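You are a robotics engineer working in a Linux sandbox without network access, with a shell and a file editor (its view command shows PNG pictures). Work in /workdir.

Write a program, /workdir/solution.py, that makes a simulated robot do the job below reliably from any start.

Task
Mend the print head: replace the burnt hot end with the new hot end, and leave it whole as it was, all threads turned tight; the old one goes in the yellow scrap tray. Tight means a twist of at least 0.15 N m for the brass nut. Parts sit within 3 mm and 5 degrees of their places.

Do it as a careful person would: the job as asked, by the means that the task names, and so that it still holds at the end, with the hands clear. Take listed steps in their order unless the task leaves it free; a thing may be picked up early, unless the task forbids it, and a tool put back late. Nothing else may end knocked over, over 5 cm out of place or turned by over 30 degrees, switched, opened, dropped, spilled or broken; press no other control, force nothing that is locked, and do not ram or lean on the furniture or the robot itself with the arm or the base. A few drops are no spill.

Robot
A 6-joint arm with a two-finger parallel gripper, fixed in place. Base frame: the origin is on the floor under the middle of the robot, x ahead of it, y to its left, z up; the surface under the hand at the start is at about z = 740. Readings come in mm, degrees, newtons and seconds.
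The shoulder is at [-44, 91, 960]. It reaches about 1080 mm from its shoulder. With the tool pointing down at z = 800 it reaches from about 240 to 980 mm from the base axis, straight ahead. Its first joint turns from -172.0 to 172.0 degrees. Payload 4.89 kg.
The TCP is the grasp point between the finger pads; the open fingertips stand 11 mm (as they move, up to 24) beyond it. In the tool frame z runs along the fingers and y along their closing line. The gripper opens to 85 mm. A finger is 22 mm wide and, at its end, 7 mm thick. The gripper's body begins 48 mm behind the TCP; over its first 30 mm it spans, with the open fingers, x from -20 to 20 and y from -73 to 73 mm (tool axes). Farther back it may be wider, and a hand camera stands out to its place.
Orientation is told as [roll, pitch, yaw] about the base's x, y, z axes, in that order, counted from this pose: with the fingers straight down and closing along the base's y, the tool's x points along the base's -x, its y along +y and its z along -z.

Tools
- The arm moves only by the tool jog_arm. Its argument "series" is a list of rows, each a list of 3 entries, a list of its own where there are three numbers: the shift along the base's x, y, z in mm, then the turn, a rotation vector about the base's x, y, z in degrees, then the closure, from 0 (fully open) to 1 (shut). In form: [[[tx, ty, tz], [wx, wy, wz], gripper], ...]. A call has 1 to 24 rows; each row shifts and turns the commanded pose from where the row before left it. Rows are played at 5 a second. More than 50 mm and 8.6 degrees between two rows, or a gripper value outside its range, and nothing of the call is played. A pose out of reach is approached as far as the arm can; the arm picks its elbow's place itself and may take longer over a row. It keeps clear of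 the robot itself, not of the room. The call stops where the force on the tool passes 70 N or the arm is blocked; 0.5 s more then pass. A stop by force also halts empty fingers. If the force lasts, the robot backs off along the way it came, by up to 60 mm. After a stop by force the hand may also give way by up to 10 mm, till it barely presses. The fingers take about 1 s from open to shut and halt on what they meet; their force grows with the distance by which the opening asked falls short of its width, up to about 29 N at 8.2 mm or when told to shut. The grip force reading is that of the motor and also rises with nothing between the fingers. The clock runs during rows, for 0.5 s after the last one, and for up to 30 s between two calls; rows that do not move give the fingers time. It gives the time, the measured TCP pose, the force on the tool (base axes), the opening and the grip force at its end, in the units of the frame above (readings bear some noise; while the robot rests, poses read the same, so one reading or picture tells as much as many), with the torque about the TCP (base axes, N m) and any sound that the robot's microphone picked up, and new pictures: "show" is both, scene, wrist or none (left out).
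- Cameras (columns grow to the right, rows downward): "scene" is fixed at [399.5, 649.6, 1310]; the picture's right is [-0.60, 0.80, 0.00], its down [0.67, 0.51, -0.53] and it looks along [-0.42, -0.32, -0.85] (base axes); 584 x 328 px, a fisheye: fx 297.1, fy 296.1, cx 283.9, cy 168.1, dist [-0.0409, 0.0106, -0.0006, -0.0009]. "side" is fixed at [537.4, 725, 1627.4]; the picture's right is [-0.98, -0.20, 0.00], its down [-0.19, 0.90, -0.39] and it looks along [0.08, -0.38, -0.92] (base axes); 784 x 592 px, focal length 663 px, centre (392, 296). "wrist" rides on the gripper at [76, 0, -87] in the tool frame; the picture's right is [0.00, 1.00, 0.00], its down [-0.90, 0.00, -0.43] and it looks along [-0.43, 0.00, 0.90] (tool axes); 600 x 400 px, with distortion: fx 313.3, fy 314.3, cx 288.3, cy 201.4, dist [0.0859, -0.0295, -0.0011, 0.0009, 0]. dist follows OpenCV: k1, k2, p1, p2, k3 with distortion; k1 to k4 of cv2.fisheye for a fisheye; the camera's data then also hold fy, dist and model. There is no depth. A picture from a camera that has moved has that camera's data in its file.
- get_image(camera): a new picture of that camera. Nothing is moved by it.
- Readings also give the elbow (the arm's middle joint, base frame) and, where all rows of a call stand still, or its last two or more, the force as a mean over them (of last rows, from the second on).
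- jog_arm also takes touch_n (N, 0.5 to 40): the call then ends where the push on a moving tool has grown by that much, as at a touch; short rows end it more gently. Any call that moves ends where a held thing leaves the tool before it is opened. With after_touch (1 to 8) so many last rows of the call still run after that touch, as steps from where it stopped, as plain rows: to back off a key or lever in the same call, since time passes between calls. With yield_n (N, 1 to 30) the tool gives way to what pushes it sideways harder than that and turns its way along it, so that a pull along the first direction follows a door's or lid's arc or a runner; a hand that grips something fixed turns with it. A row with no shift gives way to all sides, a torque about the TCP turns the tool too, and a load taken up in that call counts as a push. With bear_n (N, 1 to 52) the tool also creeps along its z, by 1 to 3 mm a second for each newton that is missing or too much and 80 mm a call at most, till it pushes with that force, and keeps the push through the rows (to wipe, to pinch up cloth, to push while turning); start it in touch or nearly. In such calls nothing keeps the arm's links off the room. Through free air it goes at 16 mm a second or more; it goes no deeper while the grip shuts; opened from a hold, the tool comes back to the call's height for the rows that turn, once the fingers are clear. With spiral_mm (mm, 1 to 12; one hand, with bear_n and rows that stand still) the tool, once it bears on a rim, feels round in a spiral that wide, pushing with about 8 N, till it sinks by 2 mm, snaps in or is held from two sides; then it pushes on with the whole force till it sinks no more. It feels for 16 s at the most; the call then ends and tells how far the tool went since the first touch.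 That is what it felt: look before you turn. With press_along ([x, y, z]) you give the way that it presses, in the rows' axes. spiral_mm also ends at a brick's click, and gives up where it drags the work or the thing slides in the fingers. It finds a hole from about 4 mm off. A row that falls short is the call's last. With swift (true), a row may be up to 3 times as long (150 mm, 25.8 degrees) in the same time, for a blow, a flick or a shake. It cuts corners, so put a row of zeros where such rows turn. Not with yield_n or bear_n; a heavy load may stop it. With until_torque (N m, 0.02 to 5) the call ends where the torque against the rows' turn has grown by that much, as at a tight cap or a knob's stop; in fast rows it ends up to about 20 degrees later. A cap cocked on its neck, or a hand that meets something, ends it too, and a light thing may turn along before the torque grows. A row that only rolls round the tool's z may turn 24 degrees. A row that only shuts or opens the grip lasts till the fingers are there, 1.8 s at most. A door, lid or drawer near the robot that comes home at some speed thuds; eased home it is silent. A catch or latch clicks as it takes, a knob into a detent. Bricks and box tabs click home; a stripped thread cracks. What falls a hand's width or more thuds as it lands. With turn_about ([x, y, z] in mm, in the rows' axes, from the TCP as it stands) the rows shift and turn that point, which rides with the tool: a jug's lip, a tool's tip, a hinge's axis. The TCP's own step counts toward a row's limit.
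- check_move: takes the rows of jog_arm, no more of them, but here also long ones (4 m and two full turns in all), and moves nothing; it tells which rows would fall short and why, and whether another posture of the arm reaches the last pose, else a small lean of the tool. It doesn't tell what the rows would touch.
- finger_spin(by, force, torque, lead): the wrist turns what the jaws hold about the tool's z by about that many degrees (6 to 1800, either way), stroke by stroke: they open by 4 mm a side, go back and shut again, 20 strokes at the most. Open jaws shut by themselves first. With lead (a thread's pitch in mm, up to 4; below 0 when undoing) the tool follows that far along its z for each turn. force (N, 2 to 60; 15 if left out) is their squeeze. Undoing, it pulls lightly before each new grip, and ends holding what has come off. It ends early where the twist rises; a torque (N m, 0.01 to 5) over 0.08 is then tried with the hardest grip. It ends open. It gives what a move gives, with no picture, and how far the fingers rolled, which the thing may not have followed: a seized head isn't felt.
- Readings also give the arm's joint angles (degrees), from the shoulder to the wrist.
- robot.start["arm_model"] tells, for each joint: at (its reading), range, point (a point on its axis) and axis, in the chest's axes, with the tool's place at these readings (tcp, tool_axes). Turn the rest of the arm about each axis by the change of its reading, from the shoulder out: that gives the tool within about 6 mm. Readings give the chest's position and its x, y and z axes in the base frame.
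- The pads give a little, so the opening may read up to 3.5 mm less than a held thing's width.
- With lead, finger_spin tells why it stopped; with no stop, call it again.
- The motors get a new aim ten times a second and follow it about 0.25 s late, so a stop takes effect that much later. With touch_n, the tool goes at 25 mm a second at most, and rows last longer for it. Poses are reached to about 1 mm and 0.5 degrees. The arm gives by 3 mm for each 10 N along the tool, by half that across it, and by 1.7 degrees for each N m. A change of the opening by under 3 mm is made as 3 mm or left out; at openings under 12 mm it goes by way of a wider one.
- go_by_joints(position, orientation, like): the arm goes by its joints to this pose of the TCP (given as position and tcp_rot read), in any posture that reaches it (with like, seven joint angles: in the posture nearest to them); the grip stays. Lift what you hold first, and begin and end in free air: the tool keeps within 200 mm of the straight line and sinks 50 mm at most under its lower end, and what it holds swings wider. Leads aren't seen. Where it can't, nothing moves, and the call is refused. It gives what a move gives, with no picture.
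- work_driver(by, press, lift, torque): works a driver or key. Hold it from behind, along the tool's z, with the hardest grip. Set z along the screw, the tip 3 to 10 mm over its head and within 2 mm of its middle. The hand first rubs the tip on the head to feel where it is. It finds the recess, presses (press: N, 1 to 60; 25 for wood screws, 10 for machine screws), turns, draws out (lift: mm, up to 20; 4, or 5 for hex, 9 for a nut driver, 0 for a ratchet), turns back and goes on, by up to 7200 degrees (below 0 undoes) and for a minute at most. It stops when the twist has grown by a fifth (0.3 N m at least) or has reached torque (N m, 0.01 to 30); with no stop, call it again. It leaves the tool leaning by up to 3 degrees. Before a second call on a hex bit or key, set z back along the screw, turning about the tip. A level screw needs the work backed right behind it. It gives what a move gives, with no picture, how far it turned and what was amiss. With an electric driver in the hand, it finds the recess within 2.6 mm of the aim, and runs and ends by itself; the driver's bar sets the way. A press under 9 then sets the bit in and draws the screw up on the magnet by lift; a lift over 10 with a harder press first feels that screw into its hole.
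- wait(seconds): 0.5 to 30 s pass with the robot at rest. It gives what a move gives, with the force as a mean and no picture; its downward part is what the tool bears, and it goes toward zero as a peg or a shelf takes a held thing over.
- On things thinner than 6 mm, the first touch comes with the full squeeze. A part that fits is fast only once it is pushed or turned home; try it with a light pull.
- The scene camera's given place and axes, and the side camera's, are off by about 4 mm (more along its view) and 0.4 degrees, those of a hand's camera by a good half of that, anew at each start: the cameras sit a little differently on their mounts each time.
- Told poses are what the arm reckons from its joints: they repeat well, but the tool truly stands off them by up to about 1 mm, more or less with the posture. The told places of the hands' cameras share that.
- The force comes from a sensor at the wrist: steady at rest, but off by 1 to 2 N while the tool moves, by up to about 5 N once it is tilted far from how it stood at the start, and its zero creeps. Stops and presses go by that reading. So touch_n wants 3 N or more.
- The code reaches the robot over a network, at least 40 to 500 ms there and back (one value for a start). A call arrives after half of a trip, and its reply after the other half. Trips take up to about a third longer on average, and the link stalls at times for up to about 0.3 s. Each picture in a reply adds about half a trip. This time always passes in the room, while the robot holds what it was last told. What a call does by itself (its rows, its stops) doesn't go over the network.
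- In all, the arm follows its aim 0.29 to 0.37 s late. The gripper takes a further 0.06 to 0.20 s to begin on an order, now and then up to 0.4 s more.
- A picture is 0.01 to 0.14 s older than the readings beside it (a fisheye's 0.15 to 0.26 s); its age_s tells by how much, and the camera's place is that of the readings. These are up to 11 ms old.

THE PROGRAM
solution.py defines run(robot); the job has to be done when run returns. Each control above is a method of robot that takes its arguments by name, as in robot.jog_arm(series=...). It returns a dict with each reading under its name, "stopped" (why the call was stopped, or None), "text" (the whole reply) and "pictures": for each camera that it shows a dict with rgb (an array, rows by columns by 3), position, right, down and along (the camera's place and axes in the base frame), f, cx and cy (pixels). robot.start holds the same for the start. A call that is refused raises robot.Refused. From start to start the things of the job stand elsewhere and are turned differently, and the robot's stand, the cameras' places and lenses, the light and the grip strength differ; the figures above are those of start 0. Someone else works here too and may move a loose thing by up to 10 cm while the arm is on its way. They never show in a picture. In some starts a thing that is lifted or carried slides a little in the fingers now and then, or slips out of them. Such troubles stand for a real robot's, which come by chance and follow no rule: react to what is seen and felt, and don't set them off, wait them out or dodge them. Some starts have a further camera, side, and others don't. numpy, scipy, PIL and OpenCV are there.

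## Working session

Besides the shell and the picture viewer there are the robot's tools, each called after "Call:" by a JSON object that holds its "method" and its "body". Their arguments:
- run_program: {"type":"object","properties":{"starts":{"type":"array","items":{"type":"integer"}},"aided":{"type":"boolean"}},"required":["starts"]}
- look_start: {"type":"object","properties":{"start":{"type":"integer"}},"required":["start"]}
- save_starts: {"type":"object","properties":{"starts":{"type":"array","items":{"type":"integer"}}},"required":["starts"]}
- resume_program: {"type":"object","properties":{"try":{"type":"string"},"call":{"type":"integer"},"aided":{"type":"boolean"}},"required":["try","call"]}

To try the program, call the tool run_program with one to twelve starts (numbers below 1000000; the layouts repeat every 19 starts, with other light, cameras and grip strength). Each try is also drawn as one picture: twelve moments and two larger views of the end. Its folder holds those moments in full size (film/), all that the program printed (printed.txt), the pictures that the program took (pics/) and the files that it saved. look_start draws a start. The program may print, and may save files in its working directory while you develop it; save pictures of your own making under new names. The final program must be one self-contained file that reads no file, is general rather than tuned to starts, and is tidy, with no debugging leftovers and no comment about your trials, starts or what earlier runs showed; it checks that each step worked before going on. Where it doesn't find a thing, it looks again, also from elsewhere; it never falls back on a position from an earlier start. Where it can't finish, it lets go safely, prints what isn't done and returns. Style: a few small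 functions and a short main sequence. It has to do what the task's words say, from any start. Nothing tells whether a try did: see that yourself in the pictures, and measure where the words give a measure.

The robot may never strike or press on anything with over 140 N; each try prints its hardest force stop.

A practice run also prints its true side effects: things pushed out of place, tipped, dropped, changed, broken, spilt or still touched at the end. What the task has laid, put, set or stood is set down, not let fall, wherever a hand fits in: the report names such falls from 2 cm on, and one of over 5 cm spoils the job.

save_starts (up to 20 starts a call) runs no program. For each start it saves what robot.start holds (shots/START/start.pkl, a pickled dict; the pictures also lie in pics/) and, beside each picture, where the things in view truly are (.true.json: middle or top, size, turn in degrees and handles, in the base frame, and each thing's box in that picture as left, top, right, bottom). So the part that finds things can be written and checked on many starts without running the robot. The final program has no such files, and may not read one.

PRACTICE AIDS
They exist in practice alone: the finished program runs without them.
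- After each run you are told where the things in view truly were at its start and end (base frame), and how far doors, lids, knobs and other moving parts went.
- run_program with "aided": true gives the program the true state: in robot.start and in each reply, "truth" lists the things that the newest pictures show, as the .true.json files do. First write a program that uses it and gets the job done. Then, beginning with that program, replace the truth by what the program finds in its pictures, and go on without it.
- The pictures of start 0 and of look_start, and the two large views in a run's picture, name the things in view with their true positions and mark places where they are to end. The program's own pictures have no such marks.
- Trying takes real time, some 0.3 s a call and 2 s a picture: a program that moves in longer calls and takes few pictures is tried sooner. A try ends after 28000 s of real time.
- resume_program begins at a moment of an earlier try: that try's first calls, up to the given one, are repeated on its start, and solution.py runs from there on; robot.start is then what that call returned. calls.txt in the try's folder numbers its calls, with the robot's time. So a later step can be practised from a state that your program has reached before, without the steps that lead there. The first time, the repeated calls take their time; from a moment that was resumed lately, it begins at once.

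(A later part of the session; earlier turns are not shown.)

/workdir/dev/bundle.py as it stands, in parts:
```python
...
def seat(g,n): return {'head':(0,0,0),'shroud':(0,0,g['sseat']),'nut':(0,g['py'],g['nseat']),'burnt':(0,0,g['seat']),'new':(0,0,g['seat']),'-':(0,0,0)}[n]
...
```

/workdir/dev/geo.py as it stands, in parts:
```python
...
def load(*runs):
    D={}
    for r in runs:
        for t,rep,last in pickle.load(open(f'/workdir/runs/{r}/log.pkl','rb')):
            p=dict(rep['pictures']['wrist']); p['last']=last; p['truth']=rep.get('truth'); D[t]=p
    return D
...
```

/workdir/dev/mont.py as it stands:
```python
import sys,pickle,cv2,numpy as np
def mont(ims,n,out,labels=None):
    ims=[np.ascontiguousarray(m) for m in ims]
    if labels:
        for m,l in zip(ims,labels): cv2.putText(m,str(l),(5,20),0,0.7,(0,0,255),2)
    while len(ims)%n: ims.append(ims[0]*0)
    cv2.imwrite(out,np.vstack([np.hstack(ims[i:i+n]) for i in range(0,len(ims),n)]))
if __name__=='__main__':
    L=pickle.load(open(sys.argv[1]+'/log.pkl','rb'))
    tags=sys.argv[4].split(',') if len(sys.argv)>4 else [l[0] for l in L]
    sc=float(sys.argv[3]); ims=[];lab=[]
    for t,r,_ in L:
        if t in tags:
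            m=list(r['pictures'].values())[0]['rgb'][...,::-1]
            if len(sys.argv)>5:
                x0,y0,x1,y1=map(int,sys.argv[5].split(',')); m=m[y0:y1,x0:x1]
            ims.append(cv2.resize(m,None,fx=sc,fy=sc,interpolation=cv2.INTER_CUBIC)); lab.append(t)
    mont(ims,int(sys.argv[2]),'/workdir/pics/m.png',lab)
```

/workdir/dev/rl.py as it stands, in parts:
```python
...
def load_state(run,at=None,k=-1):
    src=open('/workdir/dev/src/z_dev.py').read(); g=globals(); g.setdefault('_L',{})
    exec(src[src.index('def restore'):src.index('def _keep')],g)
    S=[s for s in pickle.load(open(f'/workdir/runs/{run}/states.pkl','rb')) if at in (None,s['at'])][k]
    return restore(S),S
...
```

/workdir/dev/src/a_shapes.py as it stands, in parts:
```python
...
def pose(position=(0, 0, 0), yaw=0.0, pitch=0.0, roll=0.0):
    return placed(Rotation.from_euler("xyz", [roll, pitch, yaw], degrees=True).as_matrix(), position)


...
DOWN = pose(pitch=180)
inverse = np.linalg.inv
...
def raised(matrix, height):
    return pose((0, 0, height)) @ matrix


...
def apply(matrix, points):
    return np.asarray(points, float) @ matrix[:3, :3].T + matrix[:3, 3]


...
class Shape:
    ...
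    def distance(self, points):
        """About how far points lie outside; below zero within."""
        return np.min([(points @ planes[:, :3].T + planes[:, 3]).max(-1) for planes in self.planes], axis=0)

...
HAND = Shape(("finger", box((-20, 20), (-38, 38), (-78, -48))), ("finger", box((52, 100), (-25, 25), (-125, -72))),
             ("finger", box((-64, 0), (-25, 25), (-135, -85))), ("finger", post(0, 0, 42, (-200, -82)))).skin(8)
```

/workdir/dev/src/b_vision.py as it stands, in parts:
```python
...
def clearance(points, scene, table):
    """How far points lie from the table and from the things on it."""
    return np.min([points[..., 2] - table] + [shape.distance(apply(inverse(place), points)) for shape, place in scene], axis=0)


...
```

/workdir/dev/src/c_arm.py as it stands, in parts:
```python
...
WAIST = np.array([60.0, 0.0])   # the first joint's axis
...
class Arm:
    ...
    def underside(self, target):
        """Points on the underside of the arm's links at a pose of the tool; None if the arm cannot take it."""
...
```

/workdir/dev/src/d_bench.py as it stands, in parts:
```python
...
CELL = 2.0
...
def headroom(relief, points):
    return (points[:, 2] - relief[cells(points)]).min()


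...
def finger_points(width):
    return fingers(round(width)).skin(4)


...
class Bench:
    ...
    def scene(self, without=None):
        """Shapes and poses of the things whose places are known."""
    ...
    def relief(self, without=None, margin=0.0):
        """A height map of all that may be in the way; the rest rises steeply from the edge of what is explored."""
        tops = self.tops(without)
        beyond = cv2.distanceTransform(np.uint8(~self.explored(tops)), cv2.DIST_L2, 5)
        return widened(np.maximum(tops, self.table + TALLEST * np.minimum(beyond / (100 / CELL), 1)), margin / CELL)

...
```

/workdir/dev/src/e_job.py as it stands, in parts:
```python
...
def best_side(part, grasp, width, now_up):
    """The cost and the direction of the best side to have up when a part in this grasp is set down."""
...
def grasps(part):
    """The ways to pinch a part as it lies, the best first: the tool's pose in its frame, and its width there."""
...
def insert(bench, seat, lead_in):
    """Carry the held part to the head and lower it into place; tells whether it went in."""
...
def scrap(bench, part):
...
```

```bash
cd /workdir; cat > dev/ev <<'E'
#!/bin/bash
for r in "$@"; do echo "== $r"; awk '/^[0-9]/{n=$1} /##/{sub(/^[0-9]* *## /,""); print n, $0}' /workdir/runs/$r/dev.txt | sed 's/, /,/g; s/\.[0-9]\([],|]\)/\1/g; s/-0\([],]\)/0\1/g; s/ hot end//; s/fan //; s/brass //; s/ [0-9]*s$//; s/search/S/; s/true yaw/T/; s/grasp [a-z]* w/  G/; s/laytilt/lay/; s/\.0 / /; s/q \[0\.\([0-9]*\),0\.\([0-9]*\)\]/q\1,\2/' | cut -c1-110; done
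E
dev/ev 021_start{2,10,11}; dev/lg 021_start12 36 82 PIC | grep -v "hint\|  J" | tail -28 | cut -c1-140
```

```text
== 021_start2
41 DROP ('nut','put_aside') [682,366,807] 0.0
56 S 0 nut (658,393,751|-58 t90) q46,47 T -144 t90 err [0,0,0]
56   G 25 39 tilt 6 cost 200 up [0,0,0] lay 0
79 S 1 nut (800,253,751|-147 t90) q56,55 T -146 t90 err [0,-1,0]
91 DROP ('shroud','put_aside') [442,546,820] 0.0
106 S 2 shroud (475,549,772|174 t180) q51,51 T 85 t0 err [-109,-13,-38]
106   G 42 56 tilt 0 cost 400 up [0,0,-1] lay 0
129 S 3 shroud (721,532,773|128 t180) q [0.49,0] T 85 t0 err [136,-31,-38]
141 DROP ('burnt','scrap') [562,602,855] 0.0
157 S 4 burnt (583,563,788|-94 t180) q [0.26,0] T 85 t0 err [-1,0,1]
188 DROP ('new','refit') [614,528,856] 0.0
203 S 5 new (669,512,751|-32 t90) q23,28 T 85 t73 err [0,-1,0]
203   G 60 74 tilt 0 cost 200 up [0,-1,0] lay 0
229 S 6 new (426,539,750|-76 t90) q19,23 T 55 t72 err [0,0,0]
229   G 60 74 tilt 45 cost 38 up [0,0,-1] lay 45
255 S 7 new (577,391,751|41 t180) q27,27 T 41 t180 err [0,0,0]
255   G 22 36 tilt 5 cost 2 up [0,0,1] lay 5
332   G 60 74 tilt 5 cost 2 up [0,0,1] lay 5
355 S 8 new (576,387,751|-98 t180) q23,23 T -97 t180 err [0,-1,0]
355   G 60 74 tilt 5 cost 2 up [0,0,1] lay 5
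380 S 9 new (571,389,751|82 t0) q24,24 T -97 t180 err [0,-1,0]
380   G 60 74 tilt 5 cost 2 up [0,0,1] lay 5
404 S 10 new (572,389,751|-97 t180) q24,24 T -97 t180 err [0,0,0]
404   G 60 74 tilt 5 cost 2 up [0,0,1] lay 5
428 S 11 new (572,389,751|82 t0) q25,25 T -97 t180 err [0,0,0]
428   G 60 74 tilt 5 cost 2 up [0,0,1] lay 5
451 S 12 new (571,389,750|83 t0) q24,24 T -97 t180 err [0,0,0]
451   G 60 74 tilt 5 cost 2 up [0,0,1] lay 5
475 S 13 new (572,388,751|98 t0) q26,26 T -82 t180 err [0,-1,0]
475   G 60 74 tilt 5 cost 2 up [0,0,1] lay 5
499 S 14 new (575,387,751|-98 t180) q24,24 T -98 t180 err [0,0,0]
499   G 60 74 tilt 5 cost 2 up [0,0,1] lay 5
523 S 15 new (571,390,750|-98 t180) q24,24 T -97 t180 err [-1,-1,0]
== 021_start10
43 DROP ('nut','put_aside') [638,485,832] 0.0
58 S 0 nut (702,615,752|-40 t90) q [0.49,0] T -220 t90 err [0,0,0]
58   G 14 28 tilt 7 cost 202 up [0,-1,0] lay 5
82 S 1 nut (680,582,752|147 t90) q [0,0] T -32 t90 err [0,0,0]
93 DROP ('shroud','put_aside') [709,424,863] 0.0
108 S 2 shroud (782,433,773|107 t180) q45,45 T 76 t0 err [128,6,-38]
108   G 42 56 tilt 40 cost 225 up [1,0,0] lay 50
133 S 3 shroud (801,405,761|-76 t90) q38,38 T -255 t90 err [0,0,0]
164 DROP ('new','refit') [783,270,789] 0.0
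179 S 4 new (783,272,755|-146 t180) q33,32 T 34 t0 err [-1,1,0]
202   G 42 56 tilt 0 cost 200 up [1,0,0] lay 0
210 DROP ('shroud','refit') [800,415,808] 0.0
225 S 5 shroud (798,400,761|-79 t90) q38,39 T -259 t90 err [-1,0,0]
225   G 42 56 tilt 0 cost 200 up [1,0,0] lay 0
250 S 6 shroud (813,416,761|164 t90) q [0.39,0] T -195 t90 err [0,0,0]
250   G 42 56 tilt 50 cost 20 up [0,0,1] lay 40
276 S 7 shroud (798,421,740|119 t0) q31,13 T -240 t0 err [0,0,1]
296   G 14 28 tilt 1 cost 202 up [0,0,0] lay 5
319 S 8 nut (674,579,752|-32 t90) q51,51 T -32 t90 err [0,1,0]
319   G 14 28 tilt 0 cost 200 up [-1,0,0] lay 0
327 DROP ('nut','refit') [682,574,806] 0.0
342 S 9 nut (671,581,752|152 t90) q51,51 T -34 t90 err [-1,0,0]
342   G 14 28 tilt 3 cost 200 up [0,1,0] lay 0
368 S 10 nut (695,574,752|-139 t90) q58,58 T -138 t90 err [0,1,0]
368   G 25 39 tilt 0 cost 200 up [-1,0,0] lay 0
391 S 11 nut (683,575,752|66 t90) q54,54 T -38 t90 err [0,1,0]
391   G 14 28 tilt 3 cost 200 up [-1,0,0] lay 0
416 S 12 nut (676,578,752|-32 t90) q [0,0.49] T -32 t90 err [-1,0,0]
416   G 25 39 tilt 0 cost 200 up [-1,0,0] lay 0
440 S 13 nut (677,579,752|-118 t90) q53,52 T -38 t90 err [0,0,0]
440   G 14 28 tilt 3 cost 200 up [-1,0,0] lay 0
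463 S 14 nut (680,576,752|147 t90) q51,51 T -33 t90 err [-1,0,0]
463   G 14 28 tilt 0 cost 200 up [-1,0,0] lay 0
487 S 15 nut (681,576,752|-38 t90) q53,53 T -39 t90 err [0,1,0]
487   G 14 28 tilt 0 cost 200 up [-1,0,0] lay 0
511 S 16 nut (685,572,752|-73 t90) q52,52 T -39 t90 err [0,0,0]
511   G 14 28 tilt 1 cost 202 up [0,0,0] lay 5
534 S 17 nut (681,574,752|29 t90) q [0,0] T -33 t90 err [-1,0,0]
534   G 25 39 tilt 0 cost 200 up [0,0,0] lay 0
558 S 18 nut (684,579,752|43 t90) q56,57 T -137 t90 err [0,0,0]
558   G 14 28 tilt 0 cost 200 up [-1,0,0] lay 0
581 S 19 nut (682,576,752|57 t90) q53,53 T -39 t90 err [-1,1,0]
== 021_start11
37 DROP ('nut','put_aside') [535,586,802] 0.0
52 S 0 nut (561,603,740|81 t0) q45,45 T -185 t0 err [0,0,0]
64 SLIP nut
79 S 1 nut (505,578,754|135 t180) q45,45 T -242 t180 err [0,0,0]
79   G 25 39 tilt 50 cost 226 up [1,0,0] lay 40
103 S 2 nut (581,517,751|2 t90) q48,48 T -178 t90 err [0,0,0]
125 MOVED leaflet [418,374,873] 138 -> [423,379,873] 138.0
134 S 3 burnt (699,640,787|46 t0) q34,17 T 46 t0 err [-1,0,0]
136 MOVED leaflet [423,379,873] 138 -> [427,383,873] 137.0
142 MOVED leaflet [427,383,873] 137 -> [430,387,873] 136.0
151 S 4 burnt (699,640,787|-134 t177) q35,18 T 46 t0 err [-1,0,0]
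153 MOVED leaflet [430,387,873] 136 -> [432,389,873] 136.0
161 MOVED leaflet [432,389,873] 136 -> [437,391,873] 135.0
170 S 5 burnt (699,640,786|-134 t180) q34,34 T 46 t0 err [-1,1,0]
172 MOVED leaflet [437,391,873] 135 -> [439,393,873] 135.0
189 S 6 burnt (699,640,787|-134 t180) q35,17 T 46 t0 err [-1,1,0]
199 MOVED leaflet [442,393,873] 136 -> [444,395,873] 136.0
208 S 7 burnt (699,640,786|46 t0) q35,19 T 46 t0 err [-1,1,0]
218 MOVED leaflet [445,394,873] 136 -> [448,396,873] 136.0
227 S 8 burnt (699,640,787|46 t0) q34,15 T 46 t0 err [-1,1,0]
237 MOVED leaflet [449,396,873] 136 -> [452,398,873] 137.0
246 S 9 burnt (699,640,786|46 t0) q34,16 T 46 t0 err [-1,0,0]
256 MOVED leaflet [453,398,873] 137 -> [456,401,873] 137.0
265 S 10 burnt (699,640,787|46 t0) q34,22 T 46 t0 err [-1,0,0]
284 S 11 burnt (699,640,787|-134 t180) q35,35 T 46 t0 err [-1,0,0]
294 MOVED leaflet [458,402,873] 138 -> [461,405,873] 138.0
303 S 12 burnt (699,640,787|46 t0) q34,17 T 46 t0 err [-1,1,0]
322 S 13 burnt (699,640,786|46 t0) q35,35 T 46 t0 err [-1,1,0]
341 S 14 burnt (699,640,787|-134 t180) q35,35 T 46 t0 err [-1,1,0]
53 ra.travel t316 [546.2,487.3,886.1] [0.1,0.1,102.4] F [-0.4,-0.5,0.3] w 84.6  
54 ra.set_width t318 [546.1,487.1,885.2] [0.1,0.1,102.4] F [-0.5,-0.6,0.3] w 39.4  
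56 ra.settle t319 [546.5,488.2,887.4] [0.1,0.1,102.9] F [-0.5,0,0.4] w 39.4  
57 ra.settle t320 [546.8,489.1,886.6] [0.1,0.1,102.9] F [-0.5,-0.4,0.5] w 39.4  
58 ra.settle t321 [546.2,487.8,886.3] [-0.1,-0.3,102.4] F [-0.5,-0.5,0.4] w 39.4  
59 ra.feel t325 [546.1,488.2,847.2] [-0.1,-0.2,103] F [-0.5,-1.1,1] w 39.4  
61 ra.settle t326 [545.9,488.4,846.2] [0.2,0.2,103] F [-0.7,-0.7,0.9] w 39.4  
62 unscrew.spin t401 [545,488.5,847.3] [-0.3,1,98.5] F [-0.4,-0.9,0.2] w 36.7  rolled -720.0
63 unscrew.settle t402 [546.6,488.8,847.5] [0.2,0,102.8] F [-0.9,-0.2,0.5] w 36.7  
64 unscrew.spin t478 [545.2,489.1,848.7] [0.2,0.5,99] F [0,-0.3,0.4] w 37.4  rolled -720.0
65 unscrew.settle t479 [545.9,488.6,848.8] [-0.1,0.1,103] F [0,-0.5,0.8] w 37.4  
66 unscrew.spin t554 [545,489.2,850.1] [-0.2,0.8,98.7] F [0.2,-0.2,0.9] w 37.8  rolled -720.0
67 unscrew.settle t555 [546,488.9,849.7] [0,0,102.6] F [-0.5,-0.8,0.7] w 37.4  
68 unscrew.settle t556 [546.9,488.4,850.8] [0,0,103.1] F [0,-0.2,0.9] w 37.4  
69 unscrew.settle t557 [545.6,487.7,849.5] [0,0,102.6] F [0.4,-0.2,0.7] w 37.4  
70 unscrew.spin t631 [545.1,488.3,851.6] [0.1,0.8,100.8] F [-0.2,-0.3,0.7] w 37.4  rolled -720.0
71 unscrew.settle t632 [546.5,488.9,851.3] [0.2,0,102.6] F [0,-0.5,0.5] w 37.4  
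72 unscrew.spin t707 [545.1,488.3,853.1] [0,0.4,99.2] F [0.1,-0.2,1] w 37.4  rolled -720.0
73 unscrew.settle t708 [546.1,488.9,853.3] [-0.3,0,102.8] F [0.6,-0.3,1.1] w 37.4  
74 unscrew.spin t761 [545.4,487.6,857.2] [-0.1,0.2,6.2] F [0.5,-0.6,1.3] w 0.0 STOP the grip shut on nothing rolled -261.0
75 unscrew.settle t764 [546.3,489,857.3] [0.2,0.1,102.7] F [0.4,-0.9,0.9] w 0.0  
76 unscrew.spin t766 [546.4,488.9,857.3] [0.2,0.1,102.8] F [0.5,-0.7,0.7] w 0.0 STOP the jaws are shut,and hold nothing rolled 0.0
77 unscrew.spin t769 [546.4,488.9,857.3] [0.2,0.1,102.8] F [0.3,-0.8,0.7] w 0.0 STOP the jaws are shut,and hold nothing rolled 0.0
78 unscrew.spin t771 [546.4,488.9,857.3] [0.2,0.1,102.8] F [0.5,-0.7,0.7] w 0.0 STOP the jaws are shut,and hold nothing rolled 0.0
79 unscrew.spin t773 [546.4,488.9,857.3] [0.2,0.1,102.8] F [0.6,-0.7,0.7] w 0.0 STOP the jaws are shut,and hold nothing rolled 0.0
80 unscrew.spin t775 [546.4,488.9,857.3] [0.2,0.1,102.8] F [0.6,-0.5,0.6] w 0.0 STOP the jaws are shut,and hold nothing rolled 0.0
81 unscrew.spin t778 [546.4,488.9,857.3] [0.2,0.1,102.8] F [0.4,-0.5,0.7] w 0.0 STOP the jaws are shut,and hold nothing rolled 0.0
82 withdraw t779 [546,489.2,961.3] [0.1,0.1,102.8] F [0.5,-0.6,0.3] w 0.0  
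```

```bash
cd /workdir; dev/lg 021_start11 104 146 "hint\|J s" | cut -c1-135; grep -n "^1[12][0-9]" runs/021_start11/calls.txt | head -3 | cut -c1-200
```

```text
104 ra.travel t476 [672.6,620.1,849.8] [0.3,0.2,89.7] F [-0.1,-0.3,-0.4] w 85.2  
105 ra.travel t479 [698.9,640.1,863.1] [0.3,0.2,136.4] F [0.2,0.4,0.1] w 85.2  
106 ra.set_width t481 [698.9,640.1,863.3] [0.3,0.2,136.3] F [0.2,0.1,-0.1] w 56.4  
107 seen_at.look PIC
  J print head (699.3,640.2,740.0|46 t0) q 0.35 moved 0.8 true yaw 46 t0 err [-1.1,0.4,0.1]
108 ra.settle t483 [699.1,640.4,864.3] [-0.1,-0.2,136.3] F [-0.2,-0.2,1] w 56.4  
109 ra.feel t487 [699.2,640.3,823.5] [-0.1,-0.2,136.3] F [0.2,0,0.3] w 56.4  
110 seen_at.look PIC
  J print head (699,640.2,740.0|46 t0) q 0.27 moved 0.3 true yaw 46 t0 err [-1.4,0.4,0.1]
111 take_hold.set_width t490 [699.1,640.4,823.2] [0.2,0.1,136.3] F [0,0.6,-0.1] w 42.0  
112 grab.take_hold t492 [699.3,640.5,838.4] [0.2,0.1,136.3] F [0.3,0.5,-0.8] w 42.0  
113 set_down.travel t496 [526.3,590.1,819.1] [-0.2,0.3,51.6] F [-0.1,-0.1,-0.8] w 42.0  
114 set_down.feel t502 [526.9,590.3,784.1] [0.1,0,51.7] F [0.2,0.2,-0.3] w 42.0 STOP TOUCH
115 let_go.set_width t504 [526.9,590.3,784.1] [0.1,0,51.7] F [0,0.6,-0.5] w 55.9  
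116 set_down.let_go t506 [526.3,590.2,814.6] [0.1,0,51.7] F [0.4,0.1,-0.2] w 55.9  
117 set_down.look PIC
  J fan shroud (525.9,590.7,740.0|-38 t0) q 0.52 moved 0.7 true yaw -39 t0 err [-1.1,0.7,0.5]
118 ra.travel t511 [699.7,651.7,853.5] [0.1,-0.4,46.9] F [0.4,0.6,0.2] w 55.9 STOP stopped in row 16: the arm was blocked (upper arm on
119 ra.set_width t512 [699.4,652.2,852.6] [0.1,-0.5,46.9] F [-0.4,-0.3,0.2] w 30.0  
120 seen_at.look PIC
  J print head (699.3,640,740.0|46 t0) q 0.57 moved 0.4 true yaw 46 t0 err [-1.1,0.2,0.1]
121 ra.settle t515 [702.9,653.6,857.8] [0.1,-1,46.9] F [1.1,0.6,-1.3] w 30.0 STOP stopped in row 2: the arm was blocked (upper arm on s
122 in_tray.locate t516 [700.5,652.6,897.9] [-0.1,-1.8,47] F [0.4,0.5,0.2] w 30.0  
123 locate.set_width t518 [700.7,652.2,900.7] [-0.1,-2,47] F [0.1,-0.7,0] w 84.7  
124 overviews.look_at t521 [631.5,582.3,990.7] [0,-1.6,47] F [-0.1,-0.3,-0.6] w 84.7  
125 look_at.travel t523 [637.2,577.7,999.5] [0,-0.1,45] F [-0.4,0.1,-0.2] w 84.7  
   ## MOVED leaflet [418,374,873] 138.0 -> [423,379,873] 138.0
126 look_at.look PIC
  J print head (699.4,640.8,740.0|46 t0) q 0.47 moved 0.8 true yaw 46 t0 err [-1,1,0.1]
127 look_at.travel t529 [671,589.2,895.6] [0.1,0.4,-179.9] F [-0.4,-0.3,0.4] w 84.7  
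128 look_at.look PIC
129 look_at.travel t534 [671.2,589.3,897.1] [-0.1,0,90] F [-0.3,-0.6,0.4] w 84.7  
130 look_at.look PIC
131 look_at.travel t539 [646.6,613.8,895.8] [0,-0.2,0.4] F [0.6,0,0] w 84.7  
132 look_at.look PIC
133 look_at.travel t544 [648,612.3,895.9] [0,0,-90.3] F [0.3,0.9,0.6] w 84.7  
134 look_at.look PIC
  J print head (699.1,640.5,740.0|46 t0) q 0.41 moved 0.5 true yaw 46 t0 err [-1.3,0.6,0.1]
  J print head (699.3,640.6,740.0|46 t0) q 0.49 moved 0.2 true yaw 46 t0 err [-1.2,0.7,0.1]
  J print head (699.5,640.4,740.0|46 t0) q 0.50 moved 0.3 true yaw 46 t0 err [-0.9,0.6,0.1]
  J print head (699.2,640.5,740.0|46 t0) q 0.45 moved 0.3 true yaw 46 t0 err [-1.2,0.7,0.1]
   ## search 3 burnt hot end (699.1,640.3,787.0|46 t0) q [0.34,0.17] true yaw 46 t0 err [-1.4,0.9,0] 5s
135 ra.travel t554 [705.2,650.5,869.4] [0.2,-1,18.8] F [1.4,1.2,0.8] w 85.2 STOP stopped in row 17: the arm was blocked (upper arm on s
136 ra.set_width t556 [702.9,648.8,860] [0.2,-0.3,15.7] F [0.4,-0.3,0.6] w 30.0  
   ## MOVED leaflet [423,379,873] 138.0 -> [427,383,873] 137.0
137 seen_at.look PIC
  J print head (699.2,640.6,740.0|46 t0) q 0.57 moved 0.1 true yaw 46 t0 err [-1.3,0.7,0.1]
138 ra.settle t560 [702.6,648.1,883.7] [0.4,-1.4,21.6] F [0.2,0,-0.2] w 30.0 STOP stopped in row 3: the arm was blocked (upper arm on s
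139 in_tray.locate t561 [701.4,647.5,912.9] [0.5,-1.7,21.5] F [0.3,-0.2,0.1] w 30.0  
140 locate.set_width t563 [701.2,647.5,912.9] [0.5,-1.7,21.5] F [0.3,-0.1,0.2] w 84.7  
141 overviews.look_at t566 [634.7,579.1,1000.3] [0.5,-1.7,21.5] F [0.7,-0.1,0.7] w 84.7  
142 look_at.travel t568 [635.5,577.9,1000.2] [-0.1,0,45.4] F [-0.4,-0.5,-0.8] w 84.7  
   ## MOVED leaflet [427,383,873] 137.0 -> [430,387,873] 136.0
143 look_at.look PIC
  J print head (699.3,640.7,740.0|46 t0) q 0.51 moved 0.2 true yaw 46 t0 err [-1.2,0.9,0.1]
144 look_at.travel t575 [672,589.8,895.8] [0.2,0,179.9] F [-0.4,-0.2,-0.5] w 84.7  
145 look_at.look PIC
146 look_at.travel t580 [670.3,588.9,896.2] [0,0.1,90.1] F [0.5,-0.3,0] w 84.7  
110:110 487.3 s get_image
111:111 490.1 s jog_arm
112:112 492.2 s jog_arm
```

```bash
cd /workdir; dev/lg 021_start2 256 285 "hint\|J s\|PIC" | cut -c1-135
```

```text
256 grab.set_width t780 [568.1,403.4,816.5] [0.1,0.2,-97.9] F [-0.4,-0.2,-0.1] w 36.0  
257 grab.travel t782 [580.3,393.5,798.9] [0,-5.1,-139.7] F [0.4,0.2,-0.3] w 36.0  
258 grab.settle t783 [579.5,394.1,788.7] [0,-5.1,-139.1] F [0.6,0.2,0] w 36.0  
259 grab.feel t785 [579.6,392.7,768.2] [0,-5.1,-139.1] F [0.3,-0.4,0.2] w 36.0  
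260 take_hold.set_width t787 [579.4,392.8,768.1] [0.4,-4.8,-139.2] F [0.6,0.1,0.2] w 22.1  
261 grab.take_hold t789 [579.4,393.9,785.7] [0.4,-4.9,-139.1] F [0.5,0,-0.6] w 22.1  
262 insert.travel t795 [583.8,521.7,835.7] [2.5,-0.8,32.1] F [0.5,-0.4,-0.6] w 22.1  
263 insert.travel t797 [585.5,561.3,827.9] [0.1,-4.7,84.2] F [-0.1,0,-0.3] w 22.1  
      hold new hot end [-0.5,0.2,-3.4] [0.4,4.5,0.6] true yaw -96 t179 err [-0.2,-1.9,0.7]
  J print head (584.8,561.7,740.2|84 t0) q 0.57 moved 2.3 true yaw 85 t0 err [-0.4,-1.4,0.3]
265 insert.settle t798 [585.3,560.5,819.8] [0.7,-4.4,85.1] F [-0.1,0.2,-0.2] w 22.1  
      hold new hot end [-0.5,0,-3.5] [0.3,4.5,0.5] true yaw -95 t180 err [-0.4,-1.7,0.6]
  J print head (584.9,562,740.2|84 t0) q 0.54 moved 0.3 true yaw 85 t0 err [-0.3,-1.1,0.3]
267 insert.feel t801 [585,560.5,811.2] [0.5,-4.5,85] F [-0.3,0.4,0.5] w 22.1 STOP TOUCH
268 refit.insert t819 [583.3,561.1,809.6] [-0.3,-4,85] F [4,0,2.9] w 22.1  
269 refit.insert t820 [582.5,562,811.1] [-0.5,-4.1,85.1] F [2.5,-0.4,0.2] w 22.1  
270 insert.settle t821 [582.6,560.5,819.4] [0.8,-4.5,84.6] F [-0.3,-0.1,-1] w 22.1  
271 insert.settle t822 [585.5,561.7,819.4] [0.3,-4.3,85.1] F [-0.4,0,-0.7] w 22.1  
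272 insert.settle t823 [584.9,560.8,819.4] [0.2,-4.7,84.7] F [-0.8,0.1,-0.4] w 22.1  
      hold new hot end [-0.7,0.3,-3] [0.3,4.9,0.3] true yaw -95 t179 err [-0.9,-2.3,0.7]
  J print head (584.7,562,740.2|84 t0) q 0.51 moved 0.2 true yaw 85 t0 err [-0.5,-1.1,0.3]
274 insert.feel t826 [585,561,810] [0.2,-4.6,84.8] F [-0.3,0.4,0.6] w 22.1 STOP TOUCH
275 refit.insert t840 [584.7,561.6,809.8] [0.1,-4.3,85] F [0,0.1,0.3] w 22.1 STOP stopped in row 2: it sank and bears again,or is held 
276 refit.insert t841 [584.4,561.5,812.7] [0.1,-4.4,85] F [-0.6,0.4,-1] w 22.1  
277 insert.settle t842 [585.5,561,819.7] [0.4,-5,84.9] F [-0.6,0.7,-1] w 22.1  
      hold new hot end [-0.6,0,-3.6] [0.1,4.9,0.3] true yaw -95 t180 err [-0.2,-2.1,0.7]
  J print head (584.9,561.8,740.2|84 t0) q 0.51 moved 0.2 true yaw 85 t0 err [-0.3,-1.3,0.3]
279 insert.feel t846 [585.5,561,809.8] [0.1,-4.9,84.6] F [0,0.1,0.6] w 22.1 STOP TOUCH
280 refit.insert t863 [584.3,560.7,809.8] [0.1,-5,85.2] F [-1.6,1.9,2.4] w 22.1  
281 refit.insert t864 [584.3,560.7,811.8] [0.2,-4.9,85.2] F [-0.3,0.7,-0.8] w 22.1  
282 insert.settle t865 [584.2,560.5,818.8] [0.2,-4.9,84.7] F [-0.2,0.5,-1.1] w 22.1  
283 insert.settle t866 [584.7,561.6,819.7] [0.2,-4.9,84.7] F [-0.6,0.4,-0.8] w 22.1  
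284 insert.settle t867 [585.6,561.2,819.5] [0.2,-4.9,84.7] F [-0.5,0.5,-1.1] w 22.1  
      hold new hot end [-0.7,0,-3.3] [0.2,4.8,0.4] true yaw -95 t179 err [0,-1.8,1.1]
  J print head (584.9,562,740.2|84 t0) q 0.56 moved 0.1 true yaw 85 t0 err [-0.3,-1.2,0.3]
```

```bash
cd /workdir; ls shots | tr '\n' ' '; grep -c blocked runs/009_start11/dev.txt; grep "blocked" runs/0*/dev.txt | cut -d: -f1 | uniq -c; cat > /tmp/a.py <<'E'
import sys; sys.path.insert(0,'/workdir/dev')
from rl import *
import json
st=pickle.load(open('/workdir/shots/11/start.pkl','rb')); print(st['arm_model'])
for f in glob.glob('/workdir/shots/11/pics/*.true.json')+glob.glob('/workdir/shots/11/*.true.json'):
    for t in json.load(open(f)) if isinstance(json.load(open(f)),list) else json.load(open(f)).get('things',[]):
        if 'leaf' in t['name']: print(f,t)
E
python3 /tmp/a.py | cut -c1-900; ls shots/11 shots/11/pics
```

```text
0 1 10 11 12 13 14 15 16 17 18 2 3 4 5 6 7 8 9 0
      7 runs/021_start11/dev.txt
{'at': [-0.44, 1.12, 0.0, 105.45, 106.54, 90.04, -0.61], 'range': [[-170.0, 170.0], [-95.0, 112.0], [0.0, 0.0], [2.0, 164.0], [-66.0, 273.0], [-170.0, 170.0], [-175.0, 175.0]], 'point': [[60.0, 0.0, 0.0], [61.1, 138.0, 0.0], [61.1, 138.0, 0.0], [68.3, 6.9, 424.9], [444.0, 4.0, 313.2], [445.0, 131.0, 313.2], [545.0, 130.2, 213.1]], 'axis': [[0.0, 0.0, 1.0], [0.0077, 1.0, 0.0], [0.0, 0.0, 0.0], [0.0077, 1.0, 0.0], [-0.0077, -1.0, 0.0], [-1.0, 0.0077, 0.0004], [-0.0004, -0.0007, -1.0]], 'slides': [False, False, False, False, False, False, False], 'tcp': [544.9, 130.1, 71.1], 'tool_axes': [[-1.0, -0.0029, 0.0004], [-0.0029, 1.0, -0.0007], [-0.0004, -0.0007, -1.0]]}
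/workdir/shots/11/pics/000_wrist.true.json {'name': 'leaflet', 'centre': [417.0, 372.0, 873.0], 'size': [420.0, 193.0, 265.0], 'yaw': 139.0, 'tilt': 0, 'foot_top_z': [740.0, 1005.0], 'box': [314, -9, 605, 237]}
/workdir/shots/11/pics/000_side.true.json {'name': 'leaflet', 'centre': [417.0, 372.0, 873.0], 'size': [420.0, 193.0, 265.0], 'yaw': 139.0, 'tilt': 0, 'foot_top_z': [740.0, 1005.0], 'box': [285, 10, 554, 190]}
/workdir/shots/11/pics/000_scene.true.json {'name': 'leaflet', 'centre': [417.0, 372.0, 873.0], 'size': [420.0, 193.0, 265.0], 'yaw': 139.0, 'tilt': 0, 'foot_top_z': [740.0, 1005.0], 'box': [227, 314, 466, 490]}
shots/11:
pics
start.pkl

shots/11/pics:
000_scene.json
000_scene.png
000_scene.true.json
000_side.json
000_side.png
000_side.true.json
000_wrist.json
000_wrist.png
000_wrist.true.json
```

View /workdir/runs/021_start11/film.png

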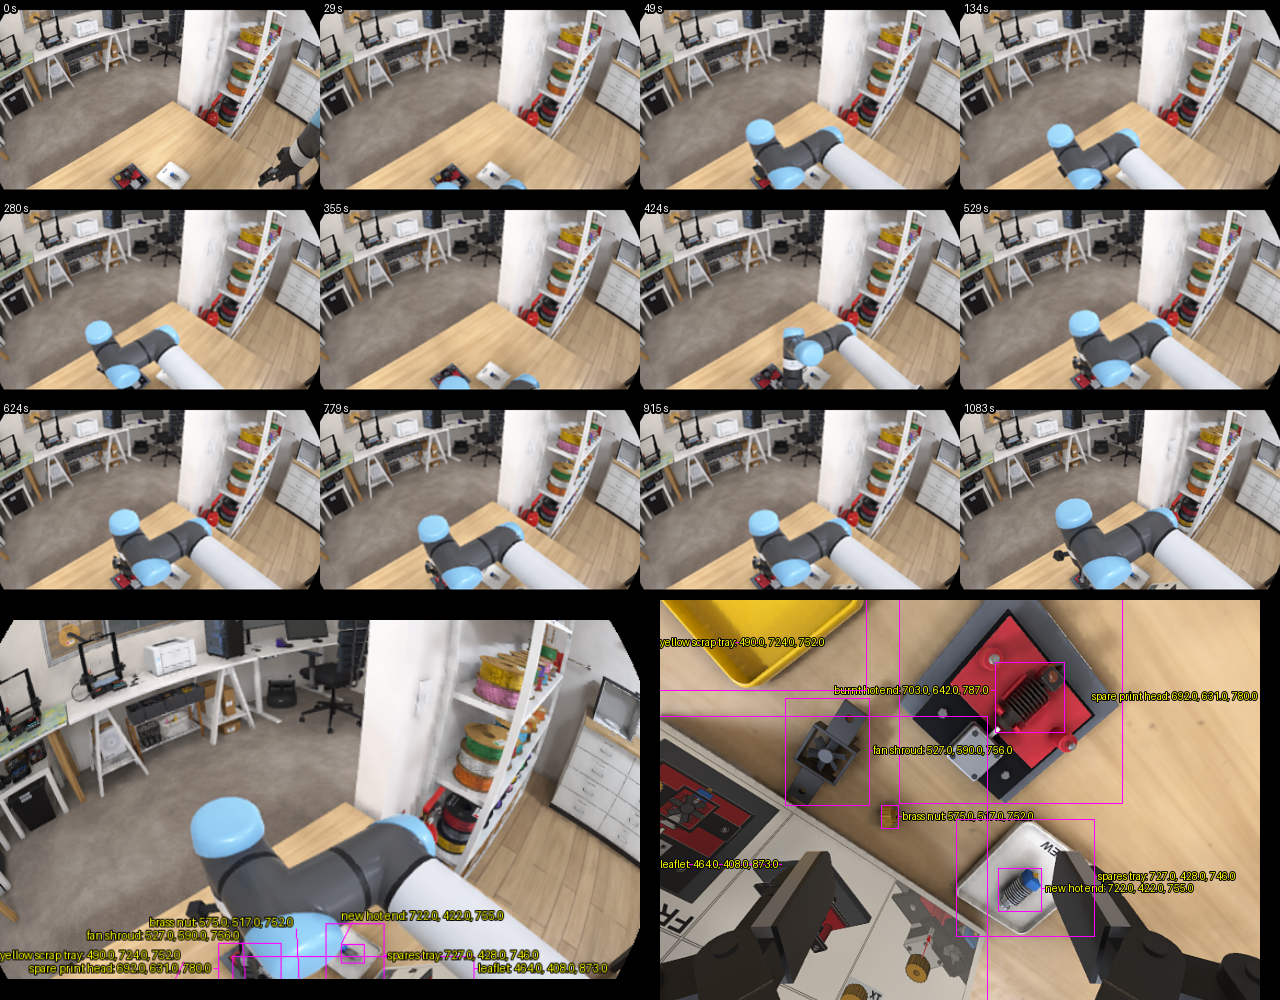

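```bash
cd /workdir/dev; cat > /tmp/a.py <<'E'
import sys; sys.path.insert(0,'/workdir/dev')
from rl import *
import os
seen=set()
for d in sorted(glob.glob('/workdir/runs/019_*')+glob.glob('/workdir/runs/02[01]_*')+['/workdir/runs/017_start6']):
    run=os.path.basename(d); lay=int(run.split('start')[1])%19
    if lay in seen: continue
    seen.add(lay); B,S=load_state(run,'grab',0); R=B.relief(); lf=S['truth'].get('leaflet'); txt=f"{lay:2d} r{np.linalg.norm(B.head.place[:2,3]-WAIST):.0f} "
    L=pose((*lf['centre'][:2],740),lf['yaw']-90) if lf else None
    B.scene()
    for nm,T in [(p.name[:3],B.head.place@p.seat@p.grip) for p in B.parts]+[('spare',B.new.place@B.new.grip),('scrap',B.scrap.place@pose((0,0,35))@DOWN)]:
        o=[]
        for lift in (0,40):
            u=B.arm.underside(raised(T,lift))
            if u is None: o.append('--'); continue
            q=apply(inverse(L),u); m=(abs(q[:,1])<215)&(abs(q[:,0])<100); tr=(q[m,2]-265*np.clip((96.5-q[m,0])/160,0,1)).min() if m.any() else 999
            o.append(f"{headroom(R,u):.0f}({tr:.0f})")
        txt+=f" {nm} "+'/'.join(o)
    print(txt)
B,S=load_state('021_start10','choose_grasp',-2); part=B.nut; print(part.place, B.head.place[:3,3])
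from collections import Counter
C=Counter(); relief=B.relief(margin=CELL); scene=B.scene(part)
for g,w in grasps(part):
    if best_side(part,g,w,part.place[2,:3])[0]>150: continue
    tool=part.place@g; u=B.arm.underside(tool)
    C[(int(headroom(relief, apply(tool, HAND))>2), int(clearance(apply(tool,finger_points(w+14)),scene,B.table).min()>2), int(part.shape.distance(apply(g, finger_points(w + 3))).min() > 0), None if u is None else int(headroom(relief,u)//20*20))]+=1
print(C)
E
OMP_NUM_THREADS=1 python3 /tmp/a.py
```

```text
 6 r773  bra 103(178)/112(192) fan 99(151)/108(186) bur 78(128)/89(139) new 94(145)/104(179) spare 69(125)/83(138) scrap 111(171)/123(175)
13 r610  bra 140(195)/159(205) fan 108(167)/138(192) bur 114(173)/136(193) new 95(162)/126(181) spare 81(149)/110(163) scrap 125(181)/137(194)
14 r665  bra 110(161)/139(178) fan 78(136)/111(160) bur 80(134)/110(160) new 64(128)/97(148) spare 69(97)/85(116) scrap 82(140)/112(159)
15 r796  bra 85(116)/94(138) fan 71(111)/95(133) bur 59(98)/74(119) new 58(100)/87(124) spare 49(77)/60(101) scrap 46(74)/71(100)
16 r661  bra 92(149)/124(172) fan 92(149)/111(162) bur 89(150)/111(161) new 81(142)/98(155) spare 110(124)/124(136) scrap 88(144)/104(155)
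17 r707  bra 67(117)/102(147) fan 59(107)/87(133) bur 58(105)/85(130) new 44(98)/76(120) spare 17(63)/50(92) scrap 68(120)/98(140)
18 r758  bra 118(195)/127(211) fan 106(159)/115(195) bur 88(139)/99(151) new 101(154)/112(189) spare 55(111)/73(128) scrap 100(165)/116(171)
 5 r801  bra 100(175)/109(185) fan 82(154)/92(167) bur 63(113)/74(124) new 78(149)/88(161) spare 76(107)/101(125) scrap 92(153)/105(159)
 8 r697  bra 50(106)/86(132) fan 54(104)/89(134) bur 55(106)/88(134) new 38(95)/74(121) spare 58(69)/69(94) scrap 67(115)/83(130)
 0 r615  bra 104(167)/127(179) fan 80(142)/106(165) bur 84(147)/101(166) new 68(130)/91(156) spare 53(108)/85(136) scrap 122(184)/137(191)
 1 r685  bra 110(162)/140(186) fan 114(152)/127(174) bur 113(150)/126(173) new 106(147)/120(164) spare 99(109)/124(136) scrap 101(153)/113(165)
 2 r769  bra 114(143)/126(165) fan 96(140)/111(161) bur 84(134)/94(150) new 90(129)/107(152) spare 74(100)/93(115) scrap 68(113)/83(135)
 3 r705  bra 102(150)/132(168) fan 72(123)/105(151) bur 71(122)/102(148) new 58(112)/91(140) spare 53(91)/82(109) scrap 80(127)/96(144)
 4 r759  bra 112(157)/122(176) fan 99(145)/115(166) bur 86(137)/97(154) new 86(134)/111(158) spare 62(99)/74(114) scrap 81(131)/100(146)
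 7 r629  bra 136(208)/160(212) fan 129(187)/155(209) bur 115(192)/151(212) new 117(187)/145(200) spare 111(178)/135(194) scrap 110(164)/122(178)
10 r731  bra 104(154)/134(179) fan 101(149)/118(162) bur 87(140)/114(159) new 94(143)/106(155) spare 40(89)/71(113) scrap 79(136)/108(158)
11 r905  bra -13(33)/-15(34) fan -14(30)/-12(35) bur --/-- new -16(26)/-11(35) spare 38(53)/69(79) scrap 43(82)/54(102)
12 r668  bra 108(159)/137(179) fan 78(133)/111(161) bur 80(135)/104(153) new 64(121)/97(149) spare 76(87)/105(116) scrap 71(137)/90(146)
 9 r786  bra 78(150)/86(161) fan 91(161)/101(173) bur 74(139)/84(155) new 87(154)/97(169) spare 54(106)/86(123) scrap 94(146)/113(153)
[[  0.27   0.47   0.84 681.77]
 [  0.42   0.73  -0.55 574.42]
 [ -0.87   0.5    0.   752.81]
 [  0.     0.     0.     1.  ]] [649.64 425.8  740.9 ]
Counter({(1, 0, 1, None): 44, (0, 0, 1, None): 32, (1, 0, 1, -60): 11, (1, 0, 1, -40): 9, (1, 0, 1, 0): 9, (1, 0, 1, -20): 6, (0, 0, 1, -20): 6, (0, 0, 1, -60): 6, (0, 0, 1, -40): 5, (1, 1, 1, None): 5, (0, 1, 1, None): 3, (1, 0, 1, -80): 2, (1, 0, 1, 20): 2, (0, 0, 1, 0): 1, (1, 1, 1, -60): 1, (1, 1, 1, -40): 1, (0, 0, 1, -80): 1})
```

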